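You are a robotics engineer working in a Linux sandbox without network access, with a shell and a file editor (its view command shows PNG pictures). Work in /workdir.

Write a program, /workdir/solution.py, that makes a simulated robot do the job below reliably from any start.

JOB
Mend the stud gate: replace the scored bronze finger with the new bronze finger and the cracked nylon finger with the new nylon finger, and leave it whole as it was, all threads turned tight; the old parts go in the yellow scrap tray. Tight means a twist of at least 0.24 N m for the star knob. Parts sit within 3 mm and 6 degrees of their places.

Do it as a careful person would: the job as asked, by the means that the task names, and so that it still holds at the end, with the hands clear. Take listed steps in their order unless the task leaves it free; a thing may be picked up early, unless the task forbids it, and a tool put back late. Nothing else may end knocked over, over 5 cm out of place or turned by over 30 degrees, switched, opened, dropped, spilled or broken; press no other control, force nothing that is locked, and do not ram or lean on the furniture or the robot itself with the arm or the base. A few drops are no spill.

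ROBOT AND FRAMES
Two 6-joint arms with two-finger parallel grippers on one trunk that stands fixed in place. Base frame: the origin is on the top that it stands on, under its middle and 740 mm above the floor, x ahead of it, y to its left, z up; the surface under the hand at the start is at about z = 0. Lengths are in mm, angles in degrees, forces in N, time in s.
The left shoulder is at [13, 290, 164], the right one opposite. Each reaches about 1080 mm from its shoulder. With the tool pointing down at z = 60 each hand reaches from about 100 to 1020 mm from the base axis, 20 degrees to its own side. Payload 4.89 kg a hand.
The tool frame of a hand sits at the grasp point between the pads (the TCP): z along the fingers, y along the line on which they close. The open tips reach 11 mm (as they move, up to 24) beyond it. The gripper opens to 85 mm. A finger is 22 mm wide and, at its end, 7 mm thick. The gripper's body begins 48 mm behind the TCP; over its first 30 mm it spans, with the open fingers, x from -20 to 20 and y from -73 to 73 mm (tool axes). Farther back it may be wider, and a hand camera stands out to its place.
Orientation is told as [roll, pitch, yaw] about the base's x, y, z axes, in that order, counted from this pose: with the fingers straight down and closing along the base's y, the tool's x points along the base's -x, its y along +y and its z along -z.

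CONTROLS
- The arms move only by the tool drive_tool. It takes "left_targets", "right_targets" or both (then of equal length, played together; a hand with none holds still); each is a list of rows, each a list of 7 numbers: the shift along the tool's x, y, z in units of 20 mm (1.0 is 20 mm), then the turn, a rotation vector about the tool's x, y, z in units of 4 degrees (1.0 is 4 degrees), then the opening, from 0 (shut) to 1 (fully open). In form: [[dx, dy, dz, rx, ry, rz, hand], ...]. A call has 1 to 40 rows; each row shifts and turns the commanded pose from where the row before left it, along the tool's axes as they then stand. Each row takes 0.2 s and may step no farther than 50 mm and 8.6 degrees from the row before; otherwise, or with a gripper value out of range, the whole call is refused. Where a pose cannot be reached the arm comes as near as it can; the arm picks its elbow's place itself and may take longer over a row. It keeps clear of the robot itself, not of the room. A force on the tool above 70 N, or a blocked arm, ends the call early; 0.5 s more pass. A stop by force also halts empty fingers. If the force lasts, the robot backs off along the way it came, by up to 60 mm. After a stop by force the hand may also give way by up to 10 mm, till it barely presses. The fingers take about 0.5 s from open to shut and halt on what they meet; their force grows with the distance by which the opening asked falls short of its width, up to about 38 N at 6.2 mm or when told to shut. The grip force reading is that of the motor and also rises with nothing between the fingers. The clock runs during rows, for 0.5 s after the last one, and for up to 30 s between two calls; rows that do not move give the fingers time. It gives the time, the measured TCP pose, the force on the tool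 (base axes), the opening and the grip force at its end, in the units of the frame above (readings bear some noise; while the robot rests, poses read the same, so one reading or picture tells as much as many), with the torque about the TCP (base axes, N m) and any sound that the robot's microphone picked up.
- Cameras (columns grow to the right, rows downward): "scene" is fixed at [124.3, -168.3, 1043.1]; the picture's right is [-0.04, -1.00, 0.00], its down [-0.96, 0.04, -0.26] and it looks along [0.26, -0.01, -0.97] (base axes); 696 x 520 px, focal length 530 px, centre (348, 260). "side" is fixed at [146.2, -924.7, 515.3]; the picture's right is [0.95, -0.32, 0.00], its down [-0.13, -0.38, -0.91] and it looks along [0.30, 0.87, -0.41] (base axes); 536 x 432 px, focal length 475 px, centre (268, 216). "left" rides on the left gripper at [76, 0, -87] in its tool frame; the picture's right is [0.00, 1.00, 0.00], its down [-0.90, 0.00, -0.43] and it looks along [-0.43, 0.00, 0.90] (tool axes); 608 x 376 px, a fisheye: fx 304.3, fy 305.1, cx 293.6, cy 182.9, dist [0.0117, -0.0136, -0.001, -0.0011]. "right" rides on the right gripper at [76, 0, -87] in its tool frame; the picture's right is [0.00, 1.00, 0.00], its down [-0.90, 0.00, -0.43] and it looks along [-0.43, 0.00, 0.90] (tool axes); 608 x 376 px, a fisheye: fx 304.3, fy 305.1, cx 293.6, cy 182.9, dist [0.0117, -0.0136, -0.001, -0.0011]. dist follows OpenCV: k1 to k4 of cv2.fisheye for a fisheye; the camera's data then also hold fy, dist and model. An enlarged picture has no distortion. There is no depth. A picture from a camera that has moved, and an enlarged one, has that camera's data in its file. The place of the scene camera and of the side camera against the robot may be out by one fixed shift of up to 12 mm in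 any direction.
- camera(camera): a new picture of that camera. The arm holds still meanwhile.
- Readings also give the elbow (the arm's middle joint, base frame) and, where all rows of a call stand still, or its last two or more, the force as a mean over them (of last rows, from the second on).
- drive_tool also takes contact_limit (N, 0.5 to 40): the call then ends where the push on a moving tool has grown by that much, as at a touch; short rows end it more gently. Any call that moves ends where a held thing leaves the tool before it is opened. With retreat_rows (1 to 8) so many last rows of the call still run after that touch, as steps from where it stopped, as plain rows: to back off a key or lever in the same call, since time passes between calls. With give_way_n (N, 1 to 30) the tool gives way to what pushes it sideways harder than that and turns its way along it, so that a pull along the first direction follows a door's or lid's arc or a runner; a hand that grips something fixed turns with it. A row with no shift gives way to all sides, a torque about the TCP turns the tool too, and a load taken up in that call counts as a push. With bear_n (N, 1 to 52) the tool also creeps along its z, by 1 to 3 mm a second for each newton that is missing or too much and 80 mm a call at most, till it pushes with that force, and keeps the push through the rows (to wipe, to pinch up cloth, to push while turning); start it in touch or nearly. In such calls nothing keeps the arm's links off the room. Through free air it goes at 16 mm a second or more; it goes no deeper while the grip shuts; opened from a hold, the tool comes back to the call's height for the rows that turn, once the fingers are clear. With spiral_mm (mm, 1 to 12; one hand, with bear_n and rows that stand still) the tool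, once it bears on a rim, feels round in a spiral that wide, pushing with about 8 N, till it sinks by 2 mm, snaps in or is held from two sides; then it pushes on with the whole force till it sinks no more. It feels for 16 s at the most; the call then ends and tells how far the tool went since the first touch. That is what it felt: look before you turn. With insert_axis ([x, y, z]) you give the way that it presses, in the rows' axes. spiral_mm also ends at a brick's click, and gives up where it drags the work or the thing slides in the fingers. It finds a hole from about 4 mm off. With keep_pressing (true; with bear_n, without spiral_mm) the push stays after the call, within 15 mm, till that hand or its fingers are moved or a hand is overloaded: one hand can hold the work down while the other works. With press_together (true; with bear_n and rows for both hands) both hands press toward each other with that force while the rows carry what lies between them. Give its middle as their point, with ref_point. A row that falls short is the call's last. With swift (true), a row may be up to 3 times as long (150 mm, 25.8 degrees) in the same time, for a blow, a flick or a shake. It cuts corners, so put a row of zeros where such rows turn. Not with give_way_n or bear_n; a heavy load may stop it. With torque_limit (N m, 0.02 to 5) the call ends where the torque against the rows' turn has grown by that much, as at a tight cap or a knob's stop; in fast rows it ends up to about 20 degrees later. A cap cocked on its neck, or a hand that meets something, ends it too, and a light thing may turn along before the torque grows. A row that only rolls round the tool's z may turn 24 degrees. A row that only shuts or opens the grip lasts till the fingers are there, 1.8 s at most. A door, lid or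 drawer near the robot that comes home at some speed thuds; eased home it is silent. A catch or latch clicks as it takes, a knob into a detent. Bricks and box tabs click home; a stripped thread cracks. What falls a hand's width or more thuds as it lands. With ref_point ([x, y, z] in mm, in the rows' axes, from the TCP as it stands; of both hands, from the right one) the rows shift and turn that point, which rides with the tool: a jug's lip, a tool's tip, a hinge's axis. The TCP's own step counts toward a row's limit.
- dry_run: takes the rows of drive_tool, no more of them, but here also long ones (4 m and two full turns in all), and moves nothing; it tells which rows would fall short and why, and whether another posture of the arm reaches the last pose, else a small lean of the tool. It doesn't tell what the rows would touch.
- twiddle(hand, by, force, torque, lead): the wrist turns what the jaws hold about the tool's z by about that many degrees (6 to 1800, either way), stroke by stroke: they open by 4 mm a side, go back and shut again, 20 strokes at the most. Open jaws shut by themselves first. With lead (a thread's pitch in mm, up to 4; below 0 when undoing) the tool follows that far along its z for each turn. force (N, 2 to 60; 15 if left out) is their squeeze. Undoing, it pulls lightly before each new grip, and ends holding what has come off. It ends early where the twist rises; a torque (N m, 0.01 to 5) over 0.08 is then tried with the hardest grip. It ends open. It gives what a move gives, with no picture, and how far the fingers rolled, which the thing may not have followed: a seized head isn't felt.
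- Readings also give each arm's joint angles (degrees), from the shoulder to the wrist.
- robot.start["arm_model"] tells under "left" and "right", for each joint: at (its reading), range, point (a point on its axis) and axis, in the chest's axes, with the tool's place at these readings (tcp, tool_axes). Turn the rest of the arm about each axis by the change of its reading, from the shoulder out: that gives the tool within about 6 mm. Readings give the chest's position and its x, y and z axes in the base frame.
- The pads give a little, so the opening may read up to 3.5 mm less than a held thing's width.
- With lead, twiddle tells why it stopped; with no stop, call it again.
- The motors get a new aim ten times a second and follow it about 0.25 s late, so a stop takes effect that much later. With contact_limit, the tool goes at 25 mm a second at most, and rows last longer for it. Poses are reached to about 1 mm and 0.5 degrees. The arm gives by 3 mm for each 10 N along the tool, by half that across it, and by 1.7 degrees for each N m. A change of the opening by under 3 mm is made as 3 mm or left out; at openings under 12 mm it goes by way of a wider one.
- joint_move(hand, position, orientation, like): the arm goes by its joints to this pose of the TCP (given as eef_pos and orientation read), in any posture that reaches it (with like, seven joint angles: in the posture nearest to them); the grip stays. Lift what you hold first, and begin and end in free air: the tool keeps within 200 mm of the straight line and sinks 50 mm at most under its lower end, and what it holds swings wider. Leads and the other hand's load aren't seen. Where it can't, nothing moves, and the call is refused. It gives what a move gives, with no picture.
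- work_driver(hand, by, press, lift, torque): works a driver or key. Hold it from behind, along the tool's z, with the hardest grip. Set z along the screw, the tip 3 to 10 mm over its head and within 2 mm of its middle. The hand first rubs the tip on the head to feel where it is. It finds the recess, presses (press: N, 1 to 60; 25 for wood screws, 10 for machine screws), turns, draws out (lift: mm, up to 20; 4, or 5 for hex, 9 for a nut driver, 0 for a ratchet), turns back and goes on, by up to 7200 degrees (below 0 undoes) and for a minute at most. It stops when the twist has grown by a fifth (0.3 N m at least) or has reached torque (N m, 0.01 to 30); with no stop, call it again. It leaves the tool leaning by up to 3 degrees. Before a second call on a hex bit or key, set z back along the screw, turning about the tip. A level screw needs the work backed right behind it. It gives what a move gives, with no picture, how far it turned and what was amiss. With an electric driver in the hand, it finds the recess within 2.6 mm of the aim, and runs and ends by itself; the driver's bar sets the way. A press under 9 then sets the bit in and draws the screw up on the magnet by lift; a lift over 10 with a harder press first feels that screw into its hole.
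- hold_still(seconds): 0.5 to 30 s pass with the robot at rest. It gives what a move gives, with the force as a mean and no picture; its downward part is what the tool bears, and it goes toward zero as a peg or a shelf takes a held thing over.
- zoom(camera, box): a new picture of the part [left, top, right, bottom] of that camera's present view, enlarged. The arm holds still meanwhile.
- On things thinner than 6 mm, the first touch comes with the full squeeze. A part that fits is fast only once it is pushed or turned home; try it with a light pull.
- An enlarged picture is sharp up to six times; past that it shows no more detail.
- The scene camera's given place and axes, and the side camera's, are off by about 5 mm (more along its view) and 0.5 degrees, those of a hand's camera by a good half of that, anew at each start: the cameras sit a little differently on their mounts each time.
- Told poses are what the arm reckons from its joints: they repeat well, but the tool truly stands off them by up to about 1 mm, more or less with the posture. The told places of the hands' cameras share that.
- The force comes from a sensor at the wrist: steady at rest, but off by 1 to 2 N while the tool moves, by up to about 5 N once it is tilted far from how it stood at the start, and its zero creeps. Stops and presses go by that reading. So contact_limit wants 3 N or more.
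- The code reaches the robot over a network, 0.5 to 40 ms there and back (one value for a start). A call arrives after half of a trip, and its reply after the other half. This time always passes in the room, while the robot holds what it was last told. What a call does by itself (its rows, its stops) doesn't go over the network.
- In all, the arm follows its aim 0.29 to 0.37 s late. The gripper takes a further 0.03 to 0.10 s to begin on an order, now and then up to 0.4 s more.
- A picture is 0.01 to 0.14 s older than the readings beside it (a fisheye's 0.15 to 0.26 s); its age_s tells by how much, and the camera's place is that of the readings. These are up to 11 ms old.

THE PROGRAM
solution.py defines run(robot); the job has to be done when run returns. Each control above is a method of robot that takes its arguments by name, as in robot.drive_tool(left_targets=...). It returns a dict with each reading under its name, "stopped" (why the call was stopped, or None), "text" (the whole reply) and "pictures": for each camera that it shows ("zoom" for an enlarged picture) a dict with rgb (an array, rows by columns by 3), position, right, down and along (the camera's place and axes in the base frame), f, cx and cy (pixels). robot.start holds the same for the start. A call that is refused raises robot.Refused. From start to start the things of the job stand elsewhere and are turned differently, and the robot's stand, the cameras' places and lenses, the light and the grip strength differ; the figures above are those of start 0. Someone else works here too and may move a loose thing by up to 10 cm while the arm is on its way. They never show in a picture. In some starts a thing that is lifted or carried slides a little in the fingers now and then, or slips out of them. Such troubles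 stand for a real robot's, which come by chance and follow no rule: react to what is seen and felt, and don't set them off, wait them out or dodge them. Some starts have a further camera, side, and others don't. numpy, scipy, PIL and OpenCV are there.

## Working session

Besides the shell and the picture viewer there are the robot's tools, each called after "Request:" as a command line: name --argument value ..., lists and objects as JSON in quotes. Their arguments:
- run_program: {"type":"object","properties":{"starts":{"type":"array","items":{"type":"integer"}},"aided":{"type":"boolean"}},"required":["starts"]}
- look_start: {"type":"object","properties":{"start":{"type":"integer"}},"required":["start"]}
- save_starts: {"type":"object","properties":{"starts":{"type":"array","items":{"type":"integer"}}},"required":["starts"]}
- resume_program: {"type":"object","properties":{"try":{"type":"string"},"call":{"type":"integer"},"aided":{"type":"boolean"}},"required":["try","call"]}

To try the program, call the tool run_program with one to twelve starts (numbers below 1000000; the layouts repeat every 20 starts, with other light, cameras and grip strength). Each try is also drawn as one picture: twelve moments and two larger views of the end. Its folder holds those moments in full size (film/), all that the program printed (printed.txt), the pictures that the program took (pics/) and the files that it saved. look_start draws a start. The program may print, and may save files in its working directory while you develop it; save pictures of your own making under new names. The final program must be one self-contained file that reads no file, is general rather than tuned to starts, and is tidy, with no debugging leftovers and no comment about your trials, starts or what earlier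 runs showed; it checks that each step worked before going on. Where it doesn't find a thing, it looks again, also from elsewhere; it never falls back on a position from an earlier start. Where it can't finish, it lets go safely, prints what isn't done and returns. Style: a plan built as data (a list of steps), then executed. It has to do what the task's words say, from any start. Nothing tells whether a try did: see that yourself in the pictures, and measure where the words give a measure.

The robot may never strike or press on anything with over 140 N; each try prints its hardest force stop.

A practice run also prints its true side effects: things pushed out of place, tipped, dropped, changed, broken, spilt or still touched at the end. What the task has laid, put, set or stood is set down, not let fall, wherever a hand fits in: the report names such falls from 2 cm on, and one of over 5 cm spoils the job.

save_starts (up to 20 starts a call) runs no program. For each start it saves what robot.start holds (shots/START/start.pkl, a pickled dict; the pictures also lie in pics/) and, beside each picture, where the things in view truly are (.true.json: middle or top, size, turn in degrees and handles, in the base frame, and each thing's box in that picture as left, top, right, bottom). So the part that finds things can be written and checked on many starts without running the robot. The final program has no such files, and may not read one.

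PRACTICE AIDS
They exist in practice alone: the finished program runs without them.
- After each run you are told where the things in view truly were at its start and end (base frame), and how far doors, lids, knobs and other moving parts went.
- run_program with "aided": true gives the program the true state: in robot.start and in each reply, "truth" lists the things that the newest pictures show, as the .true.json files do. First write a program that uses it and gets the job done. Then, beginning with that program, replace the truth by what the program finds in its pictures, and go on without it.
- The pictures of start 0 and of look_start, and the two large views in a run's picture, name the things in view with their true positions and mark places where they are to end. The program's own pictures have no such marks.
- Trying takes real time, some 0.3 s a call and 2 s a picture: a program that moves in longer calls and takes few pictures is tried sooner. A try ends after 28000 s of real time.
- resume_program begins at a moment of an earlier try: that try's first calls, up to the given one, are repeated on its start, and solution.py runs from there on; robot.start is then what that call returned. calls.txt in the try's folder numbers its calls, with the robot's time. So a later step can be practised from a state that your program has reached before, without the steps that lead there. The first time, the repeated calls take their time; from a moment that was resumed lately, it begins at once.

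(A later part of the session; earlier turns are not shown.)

```bash
cd /workdir && cat src/c_arm.py src/d_view.py
```

```text
# ---------------------------------------------------------------- the arms

FULL_OPENING = 85.0
BASE_AXIS = {"left": np.array([60.0, 420.0, 0.0]), "right": np.array([60.0, -420.0, 0.0])}
SHOULDER_HEIGHT, UPPER_ARM, FOREARM, WRIST_OFFSET, WRIST_LINK, WRIST_TO_TCP = 164.0, 425.0, 392.0, 134.0, 100.0, 242.0
LEAST_STRETCH, FULL_STRETCH = 165.0, 803.0
PARKING, ASIDE, MIDDLE = (420, -290, 650), (450, 260, 400), np.array([380.0, -50.0, 0.0])
ROBOT_COLUMNS = [((60, -285), 172), ((60, -420), 190), ((25, 0), 100), ((60, 420), 200)]
MAST_AT_WRIST_HEIGHT = (-70, 0)
BALL = unit(np.array([way for way in itertools.product((-1, 0, 1), repeat=3) if np.count_nonzero(way) % 2], float))


def down(position, yaw):
    return frame(position, turn(Z, yaw) @ TOOL_DOWN)


def lean_and_yaw(pose):
    """Splits a tool's orientation into a lean (rotation vector, degrees) and a yaw."""
    way = pose[:3, 2]
    lean = unit(np.cross(-Z, way)) * angle_between(-Z, way)
    return lean, heading((turn(lean, -1.0) @ pose[:3, :3] @ TOOL_DOWN)[:, 0])


# The places of the wrist's three joints and the elbow, the first and last joint's angles, and two verdicts.
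Posture = collections.namedtuple("Posture", "joints first last strained reached")


def posture(tools, side):
    """How the arm stands at each tool pose."""
    way, back, shoulder = tools[:, :3, 2], -tools[:, :3, 0], BASE_AXIS[side] + SHOULDER_HEIGHT * Z
    wrist = tools[:, :3, 3] - WRIST_TO_TCP * way
    x, y, _ = (wrist - shoulder).T
    first = -np.arctan2(y, x) - np.arcsin(WRIST_OFFSET / np.maximum(np.hypot(x, y), WRIST_OFFSET))
    across = np.stack([np.sin(first), np.cos(first), 0 * first], 1)
    outward = unit(np.cross(way, across))
    last = np.degrees(np.arctan2((np.cross(back, outward) * way).sum(1), (outward * back).sum(1)))
    forearm_end = wrist - WRIST_LINK * outward + WRIST_OFFSET * across
    stretch, chord = np.linalg.norm(forearm_end - shoulder, axis=1), unit(forearm_end - shoulder)
    along = np.clip((UPPER_ARM ** 2 - FOREARM ** 2 + stretch ** 2) / (2 * stretch), -UPPER_ARM, UPPER_ARM)[:, None]
    elbow = shoulder + along * chord + np.sqrt(UPPER_ARM ** 2 - along ** 2) * np.cross(chord, across)
    slack = np.minimum(stretch - LEAST_STRETCH, FULL_STRETCH - stretch)
    reached = (slack > 0) & (np.hypot(x, y) > 255) & (abs(last) < 166)
    joints = np.stack([wrist, wrist - WRIST_LINK * outward, forearm_end, elbow], 1)
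    return Posture(joints, np.degrees(first), last, slack < -3, reached)


@functools.lru_cache(None)
def hand_outline(opening):
    """Points on the gripper, its camera and its flange, in the tool's axes."""
    points, jaw, tip = carry(GRIPPER_AXES, gripper(opening).points), opening / 2, tip_reach(opening)
    jaws = points[:, 2] > tip - 50
    tips = list(itertools.product(np.linspace(-11, 11, 5), (-jaw - 7.5, -jaw, jaw, jaw + 7.5), [tip]))
    camera = list(itertools.product((50, 75, 100), (-16, 16), (-120, -80)))
    return np.vstack([tips, points[jaws & (points[:, 2] < tip - 1)], points[~jaws][::7], camera, 45 * BALL - 170 * Z])


class Arm:
    """Drives one hand to absolute poses and keeps its last readings."""

    def __init__(self, robot, side):
        self.robot, self.side = robot, side
        self.take(robot.start)
        self.aim, self.asked_opening = self.pose, FULL_OPENING

    def take(self, reply):
        reading = lambda name: np.array(reply[f"{self.side}_{name}"], float)
        axes = Rotation.from_euler("xyz", reading("orientation"), degrees=True).as_matrix() @ TOOL_DOWN
        self.pose, self.opening = frame(reading("eef_pos"), axes), float(reading("opening"))
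        self.force, self.torque, self.stopped = reading("ft_force"), reading("torque"), reply["stopped"]

    def unwound(self, pose):
        """Lean and yaw, the yaw on the branch that keeps the last joint within its range."""
        lean, yaw = lean_and_yaw(pose)
        stance = posture(pose[None], self.side)
        return np.r_[lean, stance.last - stance.first + wrap(yaw + stance.first - stance.last)]

    def upright(self, pose):
        """The same place with the tool pointing down and the last joint well within its range."""
        (first,) = posture(down(pose[:3, 3], 0)[None], self.side).first
        return down(pose[:3, 3], np.clip(self.unwound(pose)[3] + first, -160, 160) - first)

    def path(self, start, goal, stride=40.0):
        first, last = self.unwound(start), self.unwound(goal)
        shift = goal[:3, 3] - start[:3, 3]
        angle = np.linalg.norm((last - first)[:3]) + abs(last[3] - first[3])
        count = int(np.ceil(max(np.linalg.norm(shift) / stride, angle / 8.0, 1.0)))
        poses = []
        for share in np.arange(1, count + 1) / count:
            angles = first + share * (last - first)
            poses.append(frame(start[:3, 3] + share * shift, turn(angles[:3], 1.0) @ turn(Z, angles[3]) @ TOOL_DOWN))
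        return poses

    def rows(self, poses):
        steps = [inverse(a) @ b for a, b in zip([self.aim] + poses, poses)]
        return [[*(step[:3, 3] / 20).tolist(), *(Rotation.from_matrix(step[:3, :3]).as_rotvec(degrees=True) / 4).tolist(),
                 self.asked_opening / FULL_OPENING] for step in steps]

    def move(self, *goals, opening=None, stride=40.0, rest=0, **limits):
        """Goes through the poses in straight lines. Tells whether it got there without a stop."""
        if opening is not None:
            self.asked_opening = float(np.clip(opening, 0, FULL_OPENING))
        poses = [self.aim]
        for goal in goals:
            poses += self.path(poses[-1], goal, stride)
        rows = self.rows(poses[1:] + [poses[-1]] * rest)
        for first in range(0, len(rows), 40):
            self.take(self.robot.drive_tool(**{f"{self.side}_targets": rows[first:first + 40]}, **limits))
            if self.stopped:
                break
        error = inverse(poses[-1]) @ self.pose
        step = np.r_[error[:3, 3], Rotation.from_matrix(error[:3, :3]).as_rotvec(degrees=True)]
        astray = self.stopped or np.abs(step).max() > 4
        self.aim = self.pose if astray else poses[-1] @ nudge(0.3 * step * (len(goals) > 0))
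        return not astray

    def grip(self, opening):
        return self.move(opening=opening, rest=3)

    def twiddle(self, **how):
        self.take(self.robot.twiddle(hand=self.side, **how))
        self.aim = self.pose
        return self.stopped or ""


# ---------------------------------------------------------------- pictures and edge fitting

MOUNT_SLACK = np.array([2.5, 2.5, 3.5, 0.4, 0.4, 0.4])


class Camera:
    """Keeps what a camera's pictures share: its error against the told place, and how it renders the mat."""

    def __init__(self, robot, name, arm=None):
        self.robot, self.name, self.arm = robot, name, arm
        self.mount, self.calibrated, self.mat_tone = np.zeros(6), False, None

    def shoot(self, width=None):
        """A whole picture, or an enlarged one of a square that many pixels wide."""
        if width is None:
            return View(self.robot.camera(camera=self.name)["pictures"][self.name], self)
        whole = self.robot.start["pictures"][self.name]
        left, top = int(whole["cx"] - width / 2), (len(whole["rgb"]) - width) // 2
        return View(self.robot.zoom(camera=self.name, box=[left, top, left + width, top + width])["pictures"]["zoom"], self)

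    def tones(self, rgb):
        """Redness, blueness and brightness of each pixel, as logarithms against those of the green mat."""
        logs = np.log(rgb + 8)
        tones = np.dstack([logs[..., 0] - logs[..., 1], logs[..., 2] - logs[..., 1], logs[..., 1]])
        plain = tones[(tones[..., 2] > 3.7) & (tones[..., 1] - tones[..., 0] < 0.3)]
        if self.mat_tone is None:
            self.mat_tone = np.median(plain[abs(plain[:, 0] - np.percentile(plain[:, 0], 15)) < 0.06], 0)
        mat = plain[(abs(plain[:, :2] - self.mat_tone[:2]) < 0.05).all(1)]
        if len(mat) > 0.05 * len(plain):
            self.mat_tone[2] = np.median(mat[:, 2])
        return tones - self.mat_tone


class View:
    def __init__(self, picture, camera):
        axes = np.stack([picture[name] for name in ("right", "down", "along")], 1)
        self.told, self.camera = frame(picture["position"], Rotation.from_matrix(axes).as_matrix()), camera
        self.focal, self.centre = picture["f"], np.array([picture["cx"], picture["cy"]])
        self.rgb = cv2.GaussianBlur(np.asarray(picture["rgb"], np.float32), (0, 0), 0.9)
        self.size, self.tones = np.array(self.rgb.shape[1::-1]), camera.tones(self.rgb)
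        self.jaws = [(gripper(round(camera.arm.opening)), camera.arm.pose @ GRIPPER_AXES, -1.0)] if camera.arm else []

    @property
    def pose(self):
        return self.told @ nudge(self.camera.mount)

    def project(self, points):
        local = carry(inverse(self.pose), points)
        return local[..., :2] / np.maximum(local[..., 2:], 1e-3) * self.focal + self.centre

    def sample(self, image, points):
        """The image's values where the points (rows by columns by 3) appear."""
        pixels = (self.project(points) - 0.5).astype(np.float32)
        return cv2.remap(image, pixels[..., 0], pixels[..., 1], cv2.INTER_LINEAR, borderMode=cv2.BORDER_REPLICATE)

    def shows(self, points, things):
        pixels, eye = self.project(points), self.pose[:3, 3]
        shown = ((pixels > 4) & (pixels < self.size - 4)).all(1)
        for shape, pose, shrink in self.jaws + [(thing.shape, thing.pose, 0.3) for thing in things]:
            shown[shown] = shape.entry(carry(inverse(pose), eye), (points[shown] - eye) @ pose[:3, :3], shrink) >= 1
        return shown

    def backdrop(self, things):
        """For each pixel, the depth of the known things or the bench, and how much it looks as they do."""
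        columns, rows = np.meshgrid(*(np.arange(1.0, size, 2) for size in self.size))
        local = np.dstack([(columns - self.centre[0]) / self.focal, (rows - self.centre[1]) / self.focal, np.ones_like(rows)])
        eye, rays = self.pose[:3, 3], local.reshape(-1, 3) @ self.pose[:3, :3].T
        solids = [(thing.shape, thing.pose, 0.0) for thing in things] + self.jaws
        depths = [shape.entry(carry(inverse(pose), eye), rays @ pose[:3, :3], shrink) for shape, pose, shrink in solids]
        depths = np.reshape([eye[2] / np.maximum(-rays[:, 2], 1e-3)] + depths, (-1, *rows.shape))
        enlarge = lambda image: cv2.resize(np.float32(image), tuple(self.size.tolist()), interpolation=cv2.INTER_NEAREST)
        usual = np.zeros(self.rgb.shape[:2], np.float32)
        for index, colour in enumerate(["green"] + [thing.body_colour for thing in things] + ["black"] * len(self.jaws)):
            covered = cv2.dilate(enlarge(depths.argmin(0) == index), np.ones((5, 5))) > 0
            usual[covered] = np.maximum(usual[covered], likeness(self.tones[covered], colour))
        return enlarge(depths.min(0)), usual

    def edges(self, thing, things):
        """The visible edge points of a thing, the way across each edge as seen from here, and their weights."""
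        shape, eye = thing.shape, self.pose[:3, 3]
        toward = unit(carry(inverse(thing.pose), eye) - shape.points)
        first, second = (toward * shape.faces).sum(1), (toward * shape.others).sum(1)
        kept = np.flatnonzero((first * second < 0) | (shape.sharp & (first > 0.1) & (second > 0.1)))
        kept = kept[self.shows(carry(thing.pose, shape.points[kept]), things)]
        across = np.cross(shape.tangents[kept], toward[kept]) @ thing.pose[:3, :3].T
        weights = shape.weights[kept] * np.linalg.norm(across, axis=1)
        return carry(thing.pose, shape.points[kept]), unit(across), weights

    def crossings(self, points, across, reach):
        """Offsets (mm) and strengths of the picture's edges along short lines through the points."""
        rays = points - self.pose[:3, 3]
        pixel = np.median(rays @ self.pose[:3, 2]) / self.focal
        step = 0.7 * pixel
        offsets = np.arange(-int(reach / step) - 5, int(reach / step) + 6) * step
        line, along = points[:, None] + offsets[:, None] * across[:, None], np.cross(across, unit(rays))[:, None]
        profile = sum(self.sample(self.rgb, line + k * 1.3 * pixel * along) for k in (-1, 0, 1)) / 3
        change = np.linalg.norm(profile[:, 4:] - profile[:, :-4], axis=2)
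        before, here, after = change[:, :-2], change[:, 1:-1], change[:, 2:]
        contrast = np.maximum(here / (profile[:, 3:-3].mean(2) + 25) - 0.05, 0)
        vertex = np.clip(0.5 * (before - after) / (before - 2 * here + after - 1e-6), -0.5, 0.5)
        peaks = (here > before) & (here >= after)
        return offsets[3:-3] + vertex * step, peaks * contrast / (contrast + 0.12), pixel


def fit(thing, views, things, slack, reach, pivot=None):
    """Shifts and turns a thing, with what rides on it, till its edges lie on those in the views.

    The slack is the expected error along and about the pivot's axes. An uncalibrated camera's mount is fitted too.
    Returns the share of the visible edges that the views confirm.
    """
    movers = [thing] + [other for other in things if other.bearer is thing]
    pivot = frame(thing.pose[:3, 3]) if pivot is None else pivot
    camera = views[0].camera
    stiffness = np.diag(1 / np.maximum(np.r_[slack, MOUNT_SLACK * (not camera.calibrated)], 1e-3) ** 2)
    moved, support = np.zeros(12), 0.0
    camera.mount = camera.mount * camera.calibrated
    for span in np.geomspace(reach, 1.3, max(2, int(np.log2(reach)) + 2)):
        blocks = []
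        for view, mover in itertools.product(views, movers):
            points, across, weights = view.edges(mover, things)
            if len(points) < 4:
                continue
            lever = lambda at: np.hstack([across @ at[:3, :3], np.radians(np.cross(points - at[:3, 3], across) @ at[:3, :3])])
            blocks.append((np.hstack([lever(pivot), -lever(view.pose)]), weights, *view.crossings(points, across, 1.5 * span)))
        if not blocks:
            return 0.0
        step = np.zeros(12)
        for width in np.geomspace(span / 1.5, span / 3.5, 7):
            matrix, vector, found = stiffness.copy(), -stiffness @ moved, 0.0
            for slopes, weights, offsets, strengths, pixel in blocks:
                spread = max(width, 0.9 * pixel)
                pull = strengths * np.exp(-0.5 * ((offsets - (slopes @ step)[:, None]) / spread) ** 2)
                total = pull.sum(1) + 1e-9
                trust = weights * total / (total + 0.25) / spread ** 2 * 0.2
                matrix += slopes.T @ (slopes * trust[:, None])
                vector += slopes.T @ (trust * (pull * offsets).sum(1) / total)
                found += weights @ np.minimum(pull.max(1) / 0.4, 1)
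            step = np.linalg.solve(matrix, vector)
        support = found / sum(block[1].sum() for block in blocks)
        moved += step
        camera.mount = camera.mount + step[6:]
        thing.pose = pivot @ nudge(step[:6]) @ inverse(pivot) @ thing.pose
    return support
```

```bash
cd /workdir && cat src/e_bench.py src/f_plan.py
```

```text
# ---------------------------------------------------------------- what is on the bench

MAP_CELL, MAP_X, MAP_Y = 5.0, (-100, 900), (-800, 700)
LOW_CLUTTER, TALL_CLUTTER, CLUTTER_LEAN = 70.0, 280.0, 0.4
BULKY, SIDE_BERTH = 60.0, 50.0
NEAREST_WALLS = (720.0, 520.0)
LEVEL, FREE = np.array([1, 1, 0, 0, 0, 1.0]), np.ones(6)


def distances_from(region):
    """For each cell of the map, how far it lies outside a region (negative: inside)."""
    return MAP_CELL * (ndimage.distance_transform_edt(~region) - ndimage.distance_transform_edt(region))


def read(layer, points):
    """A map's values under the points."""
    index = ((points[..., :2] - [MAP_X[0], MAP_Y[0]]) / MAP_CELL + 0.5).astype(int).clip(0, np.array(layer.shape) - 1)
    return layer[index[..., 0], index[..., 1]]


class Bench:
    """The job's things, and a map of where the mat has been seen; whatever else covers it counts as clutter."""

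    def __init__(self, gate, others):
        self.gate, self.things = gate, [gate, *others]
        self.cells = np.dstack(np.meshgrid(np.arange(*MAP_X, MAP_CELL), np.arange(*MAP_Y, MAP_CELL), [0.0], indexing="ij"))
        self.open = np.zeros(self.cells.shape[:2], bool)
        self.room = self.tall_room = np.full(self.open.shape, -1e3)
        self.walls = np.array(NEAREST_WALLS)
        self.random = np.random.default_rng(0)

    def known(self, without=None):
        return [thing for thing in self.things if thing.pose is not None and thing is not without]

    def on_stud(self, thing, pose):
        on_gate = inverse(self.gate.pose) @ pose
        return (thing.kind is KNOB_KIND and np.hypot(*on_gate[:2, 3]) < 3.5 and on_gate[2, 3] > 66
                and angle_between(on_gate[:3, 2], Z) < 14)

    def chart(self, view):
        """Adds what a view shows of the mat to the map.

        Bulky clutter in the far half counts as tall, and so does all that lies behind it. Only the scene camera tells of this,
        since the hand's camera can see the mat under an overhang.
        """
        cells, eye = self.cells.reshape(-1, 3), view.pose[:3, 3]
        seen = (np.linalg.norm((cells - eye)[:, :2], axis=1) < eye[2]) & view.shows(cells, [])
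        clear = likeness(view.sample(view.tones, self.cells), "green").ravel() > 0.03
        for thing in self.known():
            rays = (cells[seen] - eye) @ thing.pose[:3, :3]
            clear[seen] |= thing.shape.entry(carry(inverse(thing.pose), eye), rays, -4.0) < 1.1
        self.open |= (seen & clear).reshape(self.open.shape)
        self.room = distances_from(ndimage.binary_opening(~self.open, np.ones((3, 3))))
        self.walls = np.vstack([NEAREST_WALLS, self.cells[self.room > 15][:, :2]]).max(0)
        if view.camera.arm is None:
            bulky = distances_from((self.room < -BULKY) & (self.cells[..., 0] > MIDDLE[0] + BULKY)) < BULKY
            widened = ndimage.maximum_filter1d(bulky, 2 * int(SIDE_BERTH / MAP_CELL) + 1, axis=1)
            self.tall_room = distances_from(np.maximum.accumulate(widened))

    def clutter_gap(self, points):
        """Clutter counts as low at its rim and as rising toward its middle; tall clutter only leans away from the robot."""
        lean = CLUTTER_LEAN * np.maximum(points[..., 2] - LOW_CLUTTER, 0)
        beside = np.minimum(read(self.room, points) + lean, read(self.tall_room, points - lean[..., None] * X))
        return np.maximum(beside, points[..., 2] - TALL_CLUTTER)

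    def gap(self, points, without=None, within=30.0, berths=False):
        """The distance from the known things, as far as it is within a limit."""
        gaps = np.full(points.shape[:-1], within)
        for thing in self.known(without):
            local = carry(inverse(thing.pose), points)
            near = ((local > thing.shape.low - within) & (local < thing.shape.high + within)).all(-1)
            gaps[near] = np.minimum(gaps[near], thing.shape.distance(local[near]) - berths * thing.kind.berth)
        return gaps

    def colour_match(self, thing, views):
        points = carry(thing.pose, thing.kind.core)
        others = [other for other in self.known(thing) if other.bearer is not thing]
        tones = np.vstack([view.sample(view.tones, points[None])[0][view.shows(points, others)] for view in views])
        alike = likeness(tones, thing.colour)
        return float((alike / (alike + 0.01)).sum() / (len(alike) + 1))

    def refine(self, thing, views, freedom=LEVEL, reach=8.0, pivot=None):
        """Fits the thing to the views. Returns how well it matches, from 0 to 1."""
        results = []
        for guess in [thing.pose @ spin for spin in thing.kind.spins]:
            thing.pose = guess
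            support = fit(thing, views, self.known(), freedom * reach, reach, pivot)
            results.append((support * min(1.0, self.colour_match(thing, views) / 0.6), thing.pose))
        quality, thing.pose = max(results, key=lambda result: result[0])
        return quality

    def weigh(self, thing, views, guesses):
        """Fits the thing from each guess and keeps the best match.

        One that hovers, sinks into something or might be a mere rim of the tall clutter counts less.
        """
        results = []
        for guess in guesses:
            thing.pose, level = guess, thing.kind.lies_flat(guess)
            quality = self.refine(thing, views, LEVEL if level else FREE, 6.0)
            bulk = carry(thing.pose, thing.kind.bulk)
            contact = np.minimum(self.gap(bulk, thing), bulk[:, 2]).min() if thing.loose else 0.0
            at_rim = read(self.tall_room, bulk).mean() < 20
            results.append((quality - 0.04 * (not level) - 0.04 * max(abs(contact) - 2, 0) - 0.15 * at_rim, thing.pose))
        quality, pose = max(results, key=lambda result: result[0])
        twins = [pose @ symmetry for symmetry in thing.kind.symmetries]
        before = guesses[0]
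        thing.pose = min(twins, key=lambda twin: 3 * angle_between(before[:3, 2], twin[:3, 2]) + difference(before, twin)[1])
        return quality

    def colour_volume(self, thing, views, corner, counts, cell):
        """For each cell of a block of space, how far all the views allow that the thing is there."""
        cells = corner + cell * np.moveaxis(np.indices(counts), 0, -1).reshape(counts[0], -1, 3)
        others = [other for other in self.known(thing) if other.bearer is not thing]
        total, count = 0.4 * np.log(0.3), 0.4
        for view in views:
            depth, usual = view.backdrop(others)
            alike = likeness(view.tones, thing.colour)
            layers = np.dstack([np.log(alike / (alike + usual + 0.01) + 0.04), np.pad(depth[1:-1, 1:-1], 1)])
            layers, ahead = view.sample(layers, cells), (cells - view.pose[:3, 3]) @ view.pose[:3, 2]
            seen = (ahead > 0) & (ahead < layers[..., 1] + 1)
            total, count = total + seen * layers[..., 0], count + seen
        solid = (cells[..., 2] < 0) | (self.gap(cells, thing, 0.0) < -1)
        return np.exp(total / count).reshape(counts), solid.reshape(counts)

    def candidates(self, thing, views, middle, radius, tumbled):
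        """Poses at which the views show a body of the thing's colour and size, best first, each after its score."""
        kind, cell = thing.kind, max(2.5, radius / 90)
        corner = np.r_[middle[:2] - radius, -2.5 * cell]
        counts = (np.array([2 * radius, 2 * radius, 125]) / cell).astype(int)
        volume, solid = self.colour_volume(thing, views, corner, counts, cell)
        inside, around = np.where(solid, -0.5, volume), np.where(solid, 0.3, volume)

        def scores(poses):
            def mean(values, points):
                index = ((carry_all(poses, points) - corner) / cell + 0.5).astype(int).clip(0, counts - 1)
                return values[index[..., 0], index[..., 1], index[..., 2]].mean(1)
            return mean(inside, kind.core) - 0.8 * mean(around, kind.halo) - 0.001 * poses[:, 2, 3]

        smooth = ndimage.uniform_filter(inside, 3)
        lattice = np.moveaxis(np.indices(counts), 0, -1)[::2, ::2].reshape(-1, 3)
        lattice = lattice[np.argsort(-smooth[tuple(lattice.T)])]
        lattice = lattice[smooth[tuple(lattice.T)] > 0.35]
        spots = corner + cell * lattice
        tops = corner[2] + cell * (0.5 + (solid * np.arange(counts[2])).max(2)[lattice[:, 0], lattice[:, 1]])
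        tops = (tops + (tops > 1)) * tumbled
        possible = (read(self.tall_room, spots) > 0) & (read(self.room, spots) > (-15 if thing.loose else -np.inf))
        groups = []
        for rest in kind.rests if tumbled else kind.rests[:1]:
            resting = possible & (abs(spots[:, 2] - tops - carry(rest, kind.core)[:, 2].mean()) <= cell / 2)
            seeds = np.c_[spots[:, :2], tops][resting][:2500]
            groups.append((seeds, [flat(0, 0, 0, yaw) @ rest for yaw in range(0, 360, 15)], LEVEL))
        if tumbled:
            seeds = spots[possible & (lattice[:, 2] % 2 == 0)][:4000]
            seeds = seeds[self.gap(seeds, thing, 60.0) < 0.6 * kind.shape.radius + 5][:1200:4]
            groups.append((seeds, [frame(axes=axes) for axes in Rotation.random(300, self.random).as_matrix()], FREE))
        found = []
        for seeds, turns, freedom in groups:
            chosen = []
            for score, pose in self.climb(scores, seeds, np.array(turns), freedom) if len(seeds) else ():
                if len(chosen) < 3 and all(kind.offset(pose, other) > 16 for _, other in chosen):
                    chosen.append((score, pose))
            found += chosen
        found.sort(key=lambda entry: -entry[0])
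        return [(score, pose) for score, pose in found if score > max(0.12, 0.5 * found[0][0])]

    def climb(self, scores, seeds, turns, freedom, climbers=30, trials=24):
        """Tries every turn at every seed, then improves the best poses by ever smaller random steps."""
        starts = []
        for seed in seeds:
            poses = frame(seed) @ turns
            values = scores(poses)
            starts.append((values.max(), poses[values.argmax()]))
        poses = np.array([pose for _, pose in sorted(starts, key=lambda start: -start[0])[:3 * climbers:3]])
        for size in np.geomspace(6, 0.7, 18):
            steps = self.random.normal(size=(len(poses), trials, 6)) * freedom * size * [1, 1, 1, 2.5, 2.5, 2.5]
            steps[:, 0] = 0
            tried = np.repeat(poses, trials, 0)
            tried[:, :3, :3] = Rotation.from_rotvec(steps[..., 3:].reshape(-1, 3), degrees=True).as_matrix() @ tried[:, :3, :3]
            tried[:, :3, 3] += steps[..., :3].reshape(-1, 3)
            values = scores(tried).reshape(-1, trials)
            poses = tried[np.arange(len(poses)) * trials + values.argmax(1)]
        return sorted(zip(values.max(1), poses), key=lambda entry: -entry[0])

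    def search(self, thing, views, middle, radius):
        """Looks for the thing in any attitude. Sets its pose to the best match and returns the quality."""
        guesses = [flat(*middle) @ thing.kind.rests[0] if thing.pose is None else thing.pose]
        for _, pose in self.candidates(thing, views, middle, radius, thing.loose):
            guesses += thing.kind.variants(pose)
        return self.weigh(thing, views, guesses)


# ---------------------------------------------------------------- choosing grips, places and heights

PLAY, DRAG, CARRY_HEIGHT = 14.0, 28.0, 20.0
MAX_LEAN, MAX_LEAN_ON_STUD = 62.0, 8.0
REGRIP_COST, SNAG_COST = 25.0, 100.0
APPROACH = frame(-55 * Z)


class Planner:
    def __init__(self, bench, arm):
        self.bench, self.arm, self.snags = bench, arm, []

    def has_room(self, tools):
        """Whether arm and hand stay off the walls, the robot's mast and the arms' bases at each tool pose."""
        joints = posture(tools, self.arm.side).joints[..., :2]
        hand = np.stack([joints[:, 0], tools[:, :2, 3], tools[:, :2, 3] + 50 * tools[:, :2, 0]])
        room = (np.maximum((joints + [[70], [70], [75], [60]]).max(1), hand.max(0) + 100) < self.bench.walls).all(1)
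        room &= np.linalg.norm(joints - MAST_AT_WRIST_HEIGHT, axis=2).min(1) > 115
        for axis, radius in ROBOT_COLUMNS:
            room &= np.linalg.norm(hand - axis, axis=2).min(0) > radius
        return room

    def reaches(self, tools):
        return posture(tools, self.arm.side).reached & self.has_room(tools)

    def snag_costs(self, tools):
        """The price of going again where the hand was held up."""
        near = lambda snag: (np.linalg.norm((tools - snag)[:, :2, 3], axis=1) < 60) & (tools[:, :3, 2] @ snag[:3, 2] > 0.93)
        return SNAG_COST * sum(map(near, self.snags), np.zeros(len(tools)))

    def gaps(self, tools, openings, without):
        """For each tool pose: the hand's gaps to the known things and to the clutter."""
        housings = posture(tools, self.arm.side).joints[:, :3]
        outline = np.vstack([hand_outline(round(opening)) for opening in openings])
        points = np.hstack([carry_all(tools, outline), (housings[:, :, None] + 65 * BALL).reshape(len(tools), -1, 3)])
        hard = np.minimum(self.bench.gap(points, without, 12.0, berths=True), points[..., 2])
        return hard.min(1), self.bench.clutter_gap(points).min(1)

    def clear(self, tools, held):
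        hard, soft = self.gaps(tools, [self.arm.asked_opening], held)
        if held is not None:
            points = carry_all(tools, carry(held.local, held.kind.bulk))
            hard = np.minimum(hard, np.minimum(self.bench.gap(points, held, 14.0), points[..., 2] - CARRY_HEIGHT).min(1) - 7)
            soft = np.minimum(soft, self.bench.clutter_gap(points).min(1) - 7)
        return (hard > 6) & (soft > 0)

    def headroom(self, tools, held):
        """By how much each tool pose has to be raised for the hand and its load to be clear of everything."""
        heights, blocked = np.zeros(len(tools)), np.arange(len(tools))
        while len(blocked):
            lifted = tools[blocked]
            lifted[:, 2, 3] += heights[blocked]
            blocked = blocked[~self.clear(lifted, held)]
            heights[blocked] += 4 + heights[blocked] // 10
        return heights

    def course(self, goal, held):
        """Poses by which the hand goes upright to a goal, raised over what is in the way and bent where the arm is cramped."""
        tools = [self.arm.aim]
        for station in [self.arm.upright(end) for end in (self.arm.aim, goal) if angle_between(end[:3, 2], -Z) > 15] + [goal]:
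            tools += self.arm.path(tools[-1], station, 22.0)
        tools = np.array(tools)
        for _ in range(15):
            heights = ndimage.maximum_filter1d(self.headroom(tools, held), 3)
            course = np.array(list(map(raised, tools, heights)))
            cramped = np.pad(~self.has_room(course)[1:-1], 1) | posture(course, self.arm.side).strained
            if not cramped.any():
                return course
            tools[cramped, :3, 3] += 12 * unit((MIDDLE - tools[cramped, :3, 3]) * [1, 1, 0])
        self.snags.append(goal)
        raise Setback("the arm has no room on its way")

    def lookout(self, point, yaw, height, held):
        """The nearest clear and reachable pose from which the hand's camera looks down on a point."""
        inward = unit((MIDDLE - point) * [1, 1, 0])
        options = sorted(itertools.product(range(0, 330, 20), range(0, 200, 40), (0, 30, -30, 90, -90)),
                         key=lambda option: option[0] + 1.5 * option[1] + abs(option[2]))
        tools = np.array([down(point + (height + up) * Z + back * inward, yaw + spin) for up, back, spin in options])
        usable = self.clear(tools, held) & self.reaches(tools)
        if not usable.any():
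            raise Setback("there is no place to look from")
        return tools[np.where(usable, self.snag_costs(tools), np.inf).argmin()]

    def grip_costs(self, thing, pose, grips, wanted):
        """What it costs to hold the thing at a pose with each of the wanted grips (inf: impossible)."""
        holds, widths, _, least_gaps = map(np.array, zip(*grips))
        tools, on_stud = pose @ holds, self.bench.on_stud(thing, pose)
        lean = np.degrees(np.arccos(np.clip(-(holds if on_stud else tools)[:, 2, 2], -1, 1)))
        wanted = wanted & (lean < (MAX_LEAN_ON_STUD if on_stud else MAX_LEAN))
        wanted[wanted] = self.reaches(tools[wanted]) & self.reaches(tools[wanted] @ APPROACH)
        costs = np.full(len(grips), np.inf)
        for width in np.unique(widths[wanted]):
            some = np.flatnonzero(wanted & (widths == width))
            hard, soft = self.gaps(tools[some], [width, width + PLAY + 4], thing)
            cost = (lean[some] / 20) ** 2 + 0.1 * np.maximum(5 - hard, 0) + 0.08 * np.maximum(15 - soft, 0)
            costs[some] = np.where((hard > least_gaps[some]) & (soft > -25), cost, np.inf)
        return costs + self.snag_costs(tools)

    def free_spots(self, thing, near, wish, count):
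        """Spots on the open mat, close to a point and with about the wished room round the thing, each with its cost."""
        spots = self.bench.cells[::3, ::3].reshape(-1, 3) + 5 * Z
        room = np.minimum(self.bench.clutter_gap(spots), self.bench.gap(spots, thing, 200.0)) - thing.shape.radius
        stretch = np.linalg.norm(spots - BASE_AXIS[self.arm.side], axis=1)
        costs = np.linalg.norm((spots - near)[:, :2], axis=1) / 100 + 0.06 * np.maximum(wish - room, 0)
        costs += 0.1 * np.maximum(220 - spots[:, 0], 0) + 0.03 * np.maximum(spots[:, 0] - 520, 0)
        tools = frame(axes=TOOL_DOWN) + np.pad(spots[:, :, None], ((0, 0), (0, 1), (3, 0)))
        costs[(room < 15) | (stretch < 330) | ~self.reaches(tools) | (self.snag_costs(tools) > 0)] = np.inf
        chosen = []
        while len(chosen) < count and np.isfinite(costs.min()):
            chosen.append((spots[costs.argmin()] * [1, 1, 0], costs.min()))
            costs[np.linalg.norm(spots - chosen[-1][0], axis=1) < 90] = np.inf
        return chosen

    def mat_poses(self, thing, near, rests, wish=45.0, count=3):
        """Ways to lay the thing on the open mat, each with its cost; turning it costs a little."""
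        poses = [(flat(*spot, yaw) @ rest, cost) for spot, cost in self.free_spots(thing, near, wish, count)
                 for rest in rests for yaw in range(0, 360, 30)]
        return [(pose, cost + difference(pose, thing.pose)[1] / 300) for pose, cost in poses]

    def tray_poses(self, finger, tray):
        """Ways to lay a finger in the tray with room for the jaws beside it, each with its cost; the sides are preferred."""
        spots = [flat(0, 0, 0, yaw) @ flat(0, share * side, 4) for yaw, side in ((0, 30), (90, 45), (180, 30), (-90, 45))
                 for share in (-1, -0.5, 0.5, 1)]
        jaws = np.array(list(itertools.product((-20, -10, 0, 10, 20), (-26, -18, 18, 26), [14])))
        poses = []
        for spot, rest in itertools.product(spots, finger.kind.rests[:4]):
            pose = tray.pose @ spot @ rest
            room = self.bench.gap(carry(raised(pose, 12), finger.kind.bulk), finger).min()
            if room > 6 and self.bench.gap(carry(tray.pose @ spot, jaws), finger, berths=True).min() > 0:
                shift, angle = difference(pose, finger.pose)
                central = np.linalg.norm(spot[:3, 3]) < 25
                poses.append((pose, shift / 100 + angle / 300 + 0.3 * max(12 - room, 0) + 4.0 * central))
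        return poses

    def drag(self, thing):
        """Where the shut jaws can press on a thing, and the shift along the bench that frees it best."""
        bulk, core = carry(thing.pose, thing.kind.bulk), carry(thing.pose, thing.kind.core)
        shifts = np.c_[disc(0, 0, DRAG, 12), np.zeros(12)]
        moved = bulk[bulk[:, 2] > bulk[:, 2].min() + 3] + np.multiply.outer(shifts, [0.25, 0.5, 1]).transpose(0, 2, 1)[:, :, None]
        room = np.minimum(self.bench.gap(moved, thing), self.bench.clutter_gap(moved))
        gains = room.min(2).mean(1) + 0.3 * room.mean((1, 2)) + 0.03 * shifts @ unit(MIDDLE - core.mean(0))
        off_middle = lambda point: np.linalg.norm((point - core.mean(0))[:2])
        options = []
        for spot in spread(sorted(core * [1, 1, 0], key=off_middle), 5)[:24]:
            top = bulk[np.linalg.norm((bulk - spot)[:, :2], axis=1) < 13, 2].max()
            for best, yaw in itertools.product(np.argsort(-gains)[:3], (0, -90, -45, 45)):
                tool = down(spot + (top + tip_reach(0)) * Z, heading(thing.pose[:3, 0]) % 90 + yaw)
                options.append((tool, frame(shifts[best]) @ tool, 0.3 * gains[best] - 0.1 * off_middle(spot)))
        starts, ends, merits = map(np.array, zip(*options))
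        room = np.min([*self.gaps(starts, [0], thing), *self.gaps(ends, [0], thing)], 0)
        usable = self.reaches(starts) & self.reaches(ends) & (room > -3)
        if not usable.any():
            raise Setback(f"there is no way to free the {thing.name}")
        best = np.where(usable, merits + 2 * np.minimum(room, 2), -np.inf).argmax()
        return starts[best], (ends - starts)[best, :3, 3]

    def wall_grip(self, tray, goal):
        """The grip on a wall by which the tray can be slid to a goal."""
        costs = sum(self.grip_costs(tray, pose, WALL_GRIPS, np.ones(len(WALL_GRIPS), bool)) for pose in (tray.pose, goal))
        if np.isinf(costs.min()):
            raise Stuck(f"there is no way to take the {tray.name}")
        return WALL_GRIPS[(costs + [grip.cost for grip in WALL_GRIPS]).argmin()]

    def route(self, thing, goals, regrip=False):
        """The grip to use next and where to put the thing with it: a goal, or a stop on the mat for a new grip."""
        grips = list(thing.kind.grips)
        if thing.bearer is self.arm:
            grips.append(thing.hold)
            start = np.r_[np.full(len(grips) - 1, np.inf), 0.0]
        else:
            start = self.grip_costs(thing, thing.pose, grips, np.ones(len(grips), bool))
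        own = np.array([grip.cost for grip in grips])
        table = lambda places, wanted: np.array([cost + self.grip_costs(thing, pose, grips, wanted) for pose, cost in places])
        if not goals:
            raise Setback(f"there is no place for the {thing.name}")
        if not np.isfinite(start).any():
            raise Wedged(f"there is no way to take the {thing.name}")
        for margin in () if regrip else (2, 1e3):
            totals = table(goals, start + own < (start + own).min() + margin) + start + own
            if np.isfinite(totals.min()):
                goal, grip = np.unravel_index(totals.argmin(), totals.shape)
                return grips[grip], goals[goal][0]
        stops = [stop for wish, count in ((45.0, 3), (90.0, 2))
                 for stop in self.mat_poses(thing, thing.pose[:3, 3], thing.kind.rests, wish, count)]
        fresh = np.arange(len(grips)) < len(thing.kind.grips)
        to_go, at_stops = table(goals, fresh).min(0) + own, table(stops, fresh | np.isfinite(start))
        for _ in range(4 if stops else 0):
            through = at_stops + own + REGRIP_COST + (at_stops + np.where(fresh, to_go, np.inf)).min(1, keepdims=True)
            to_go = np.minimum(to_go, through.min(0))
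        if not stops or not np.isfinite((through + start).min()):
            raise Wedged(f"there is no way to turn the {thing.name}")
        stop, grip = np.unravel_index((through + start).argmin(), through.shape)
        return grips[grip], stops[stop][0]
```

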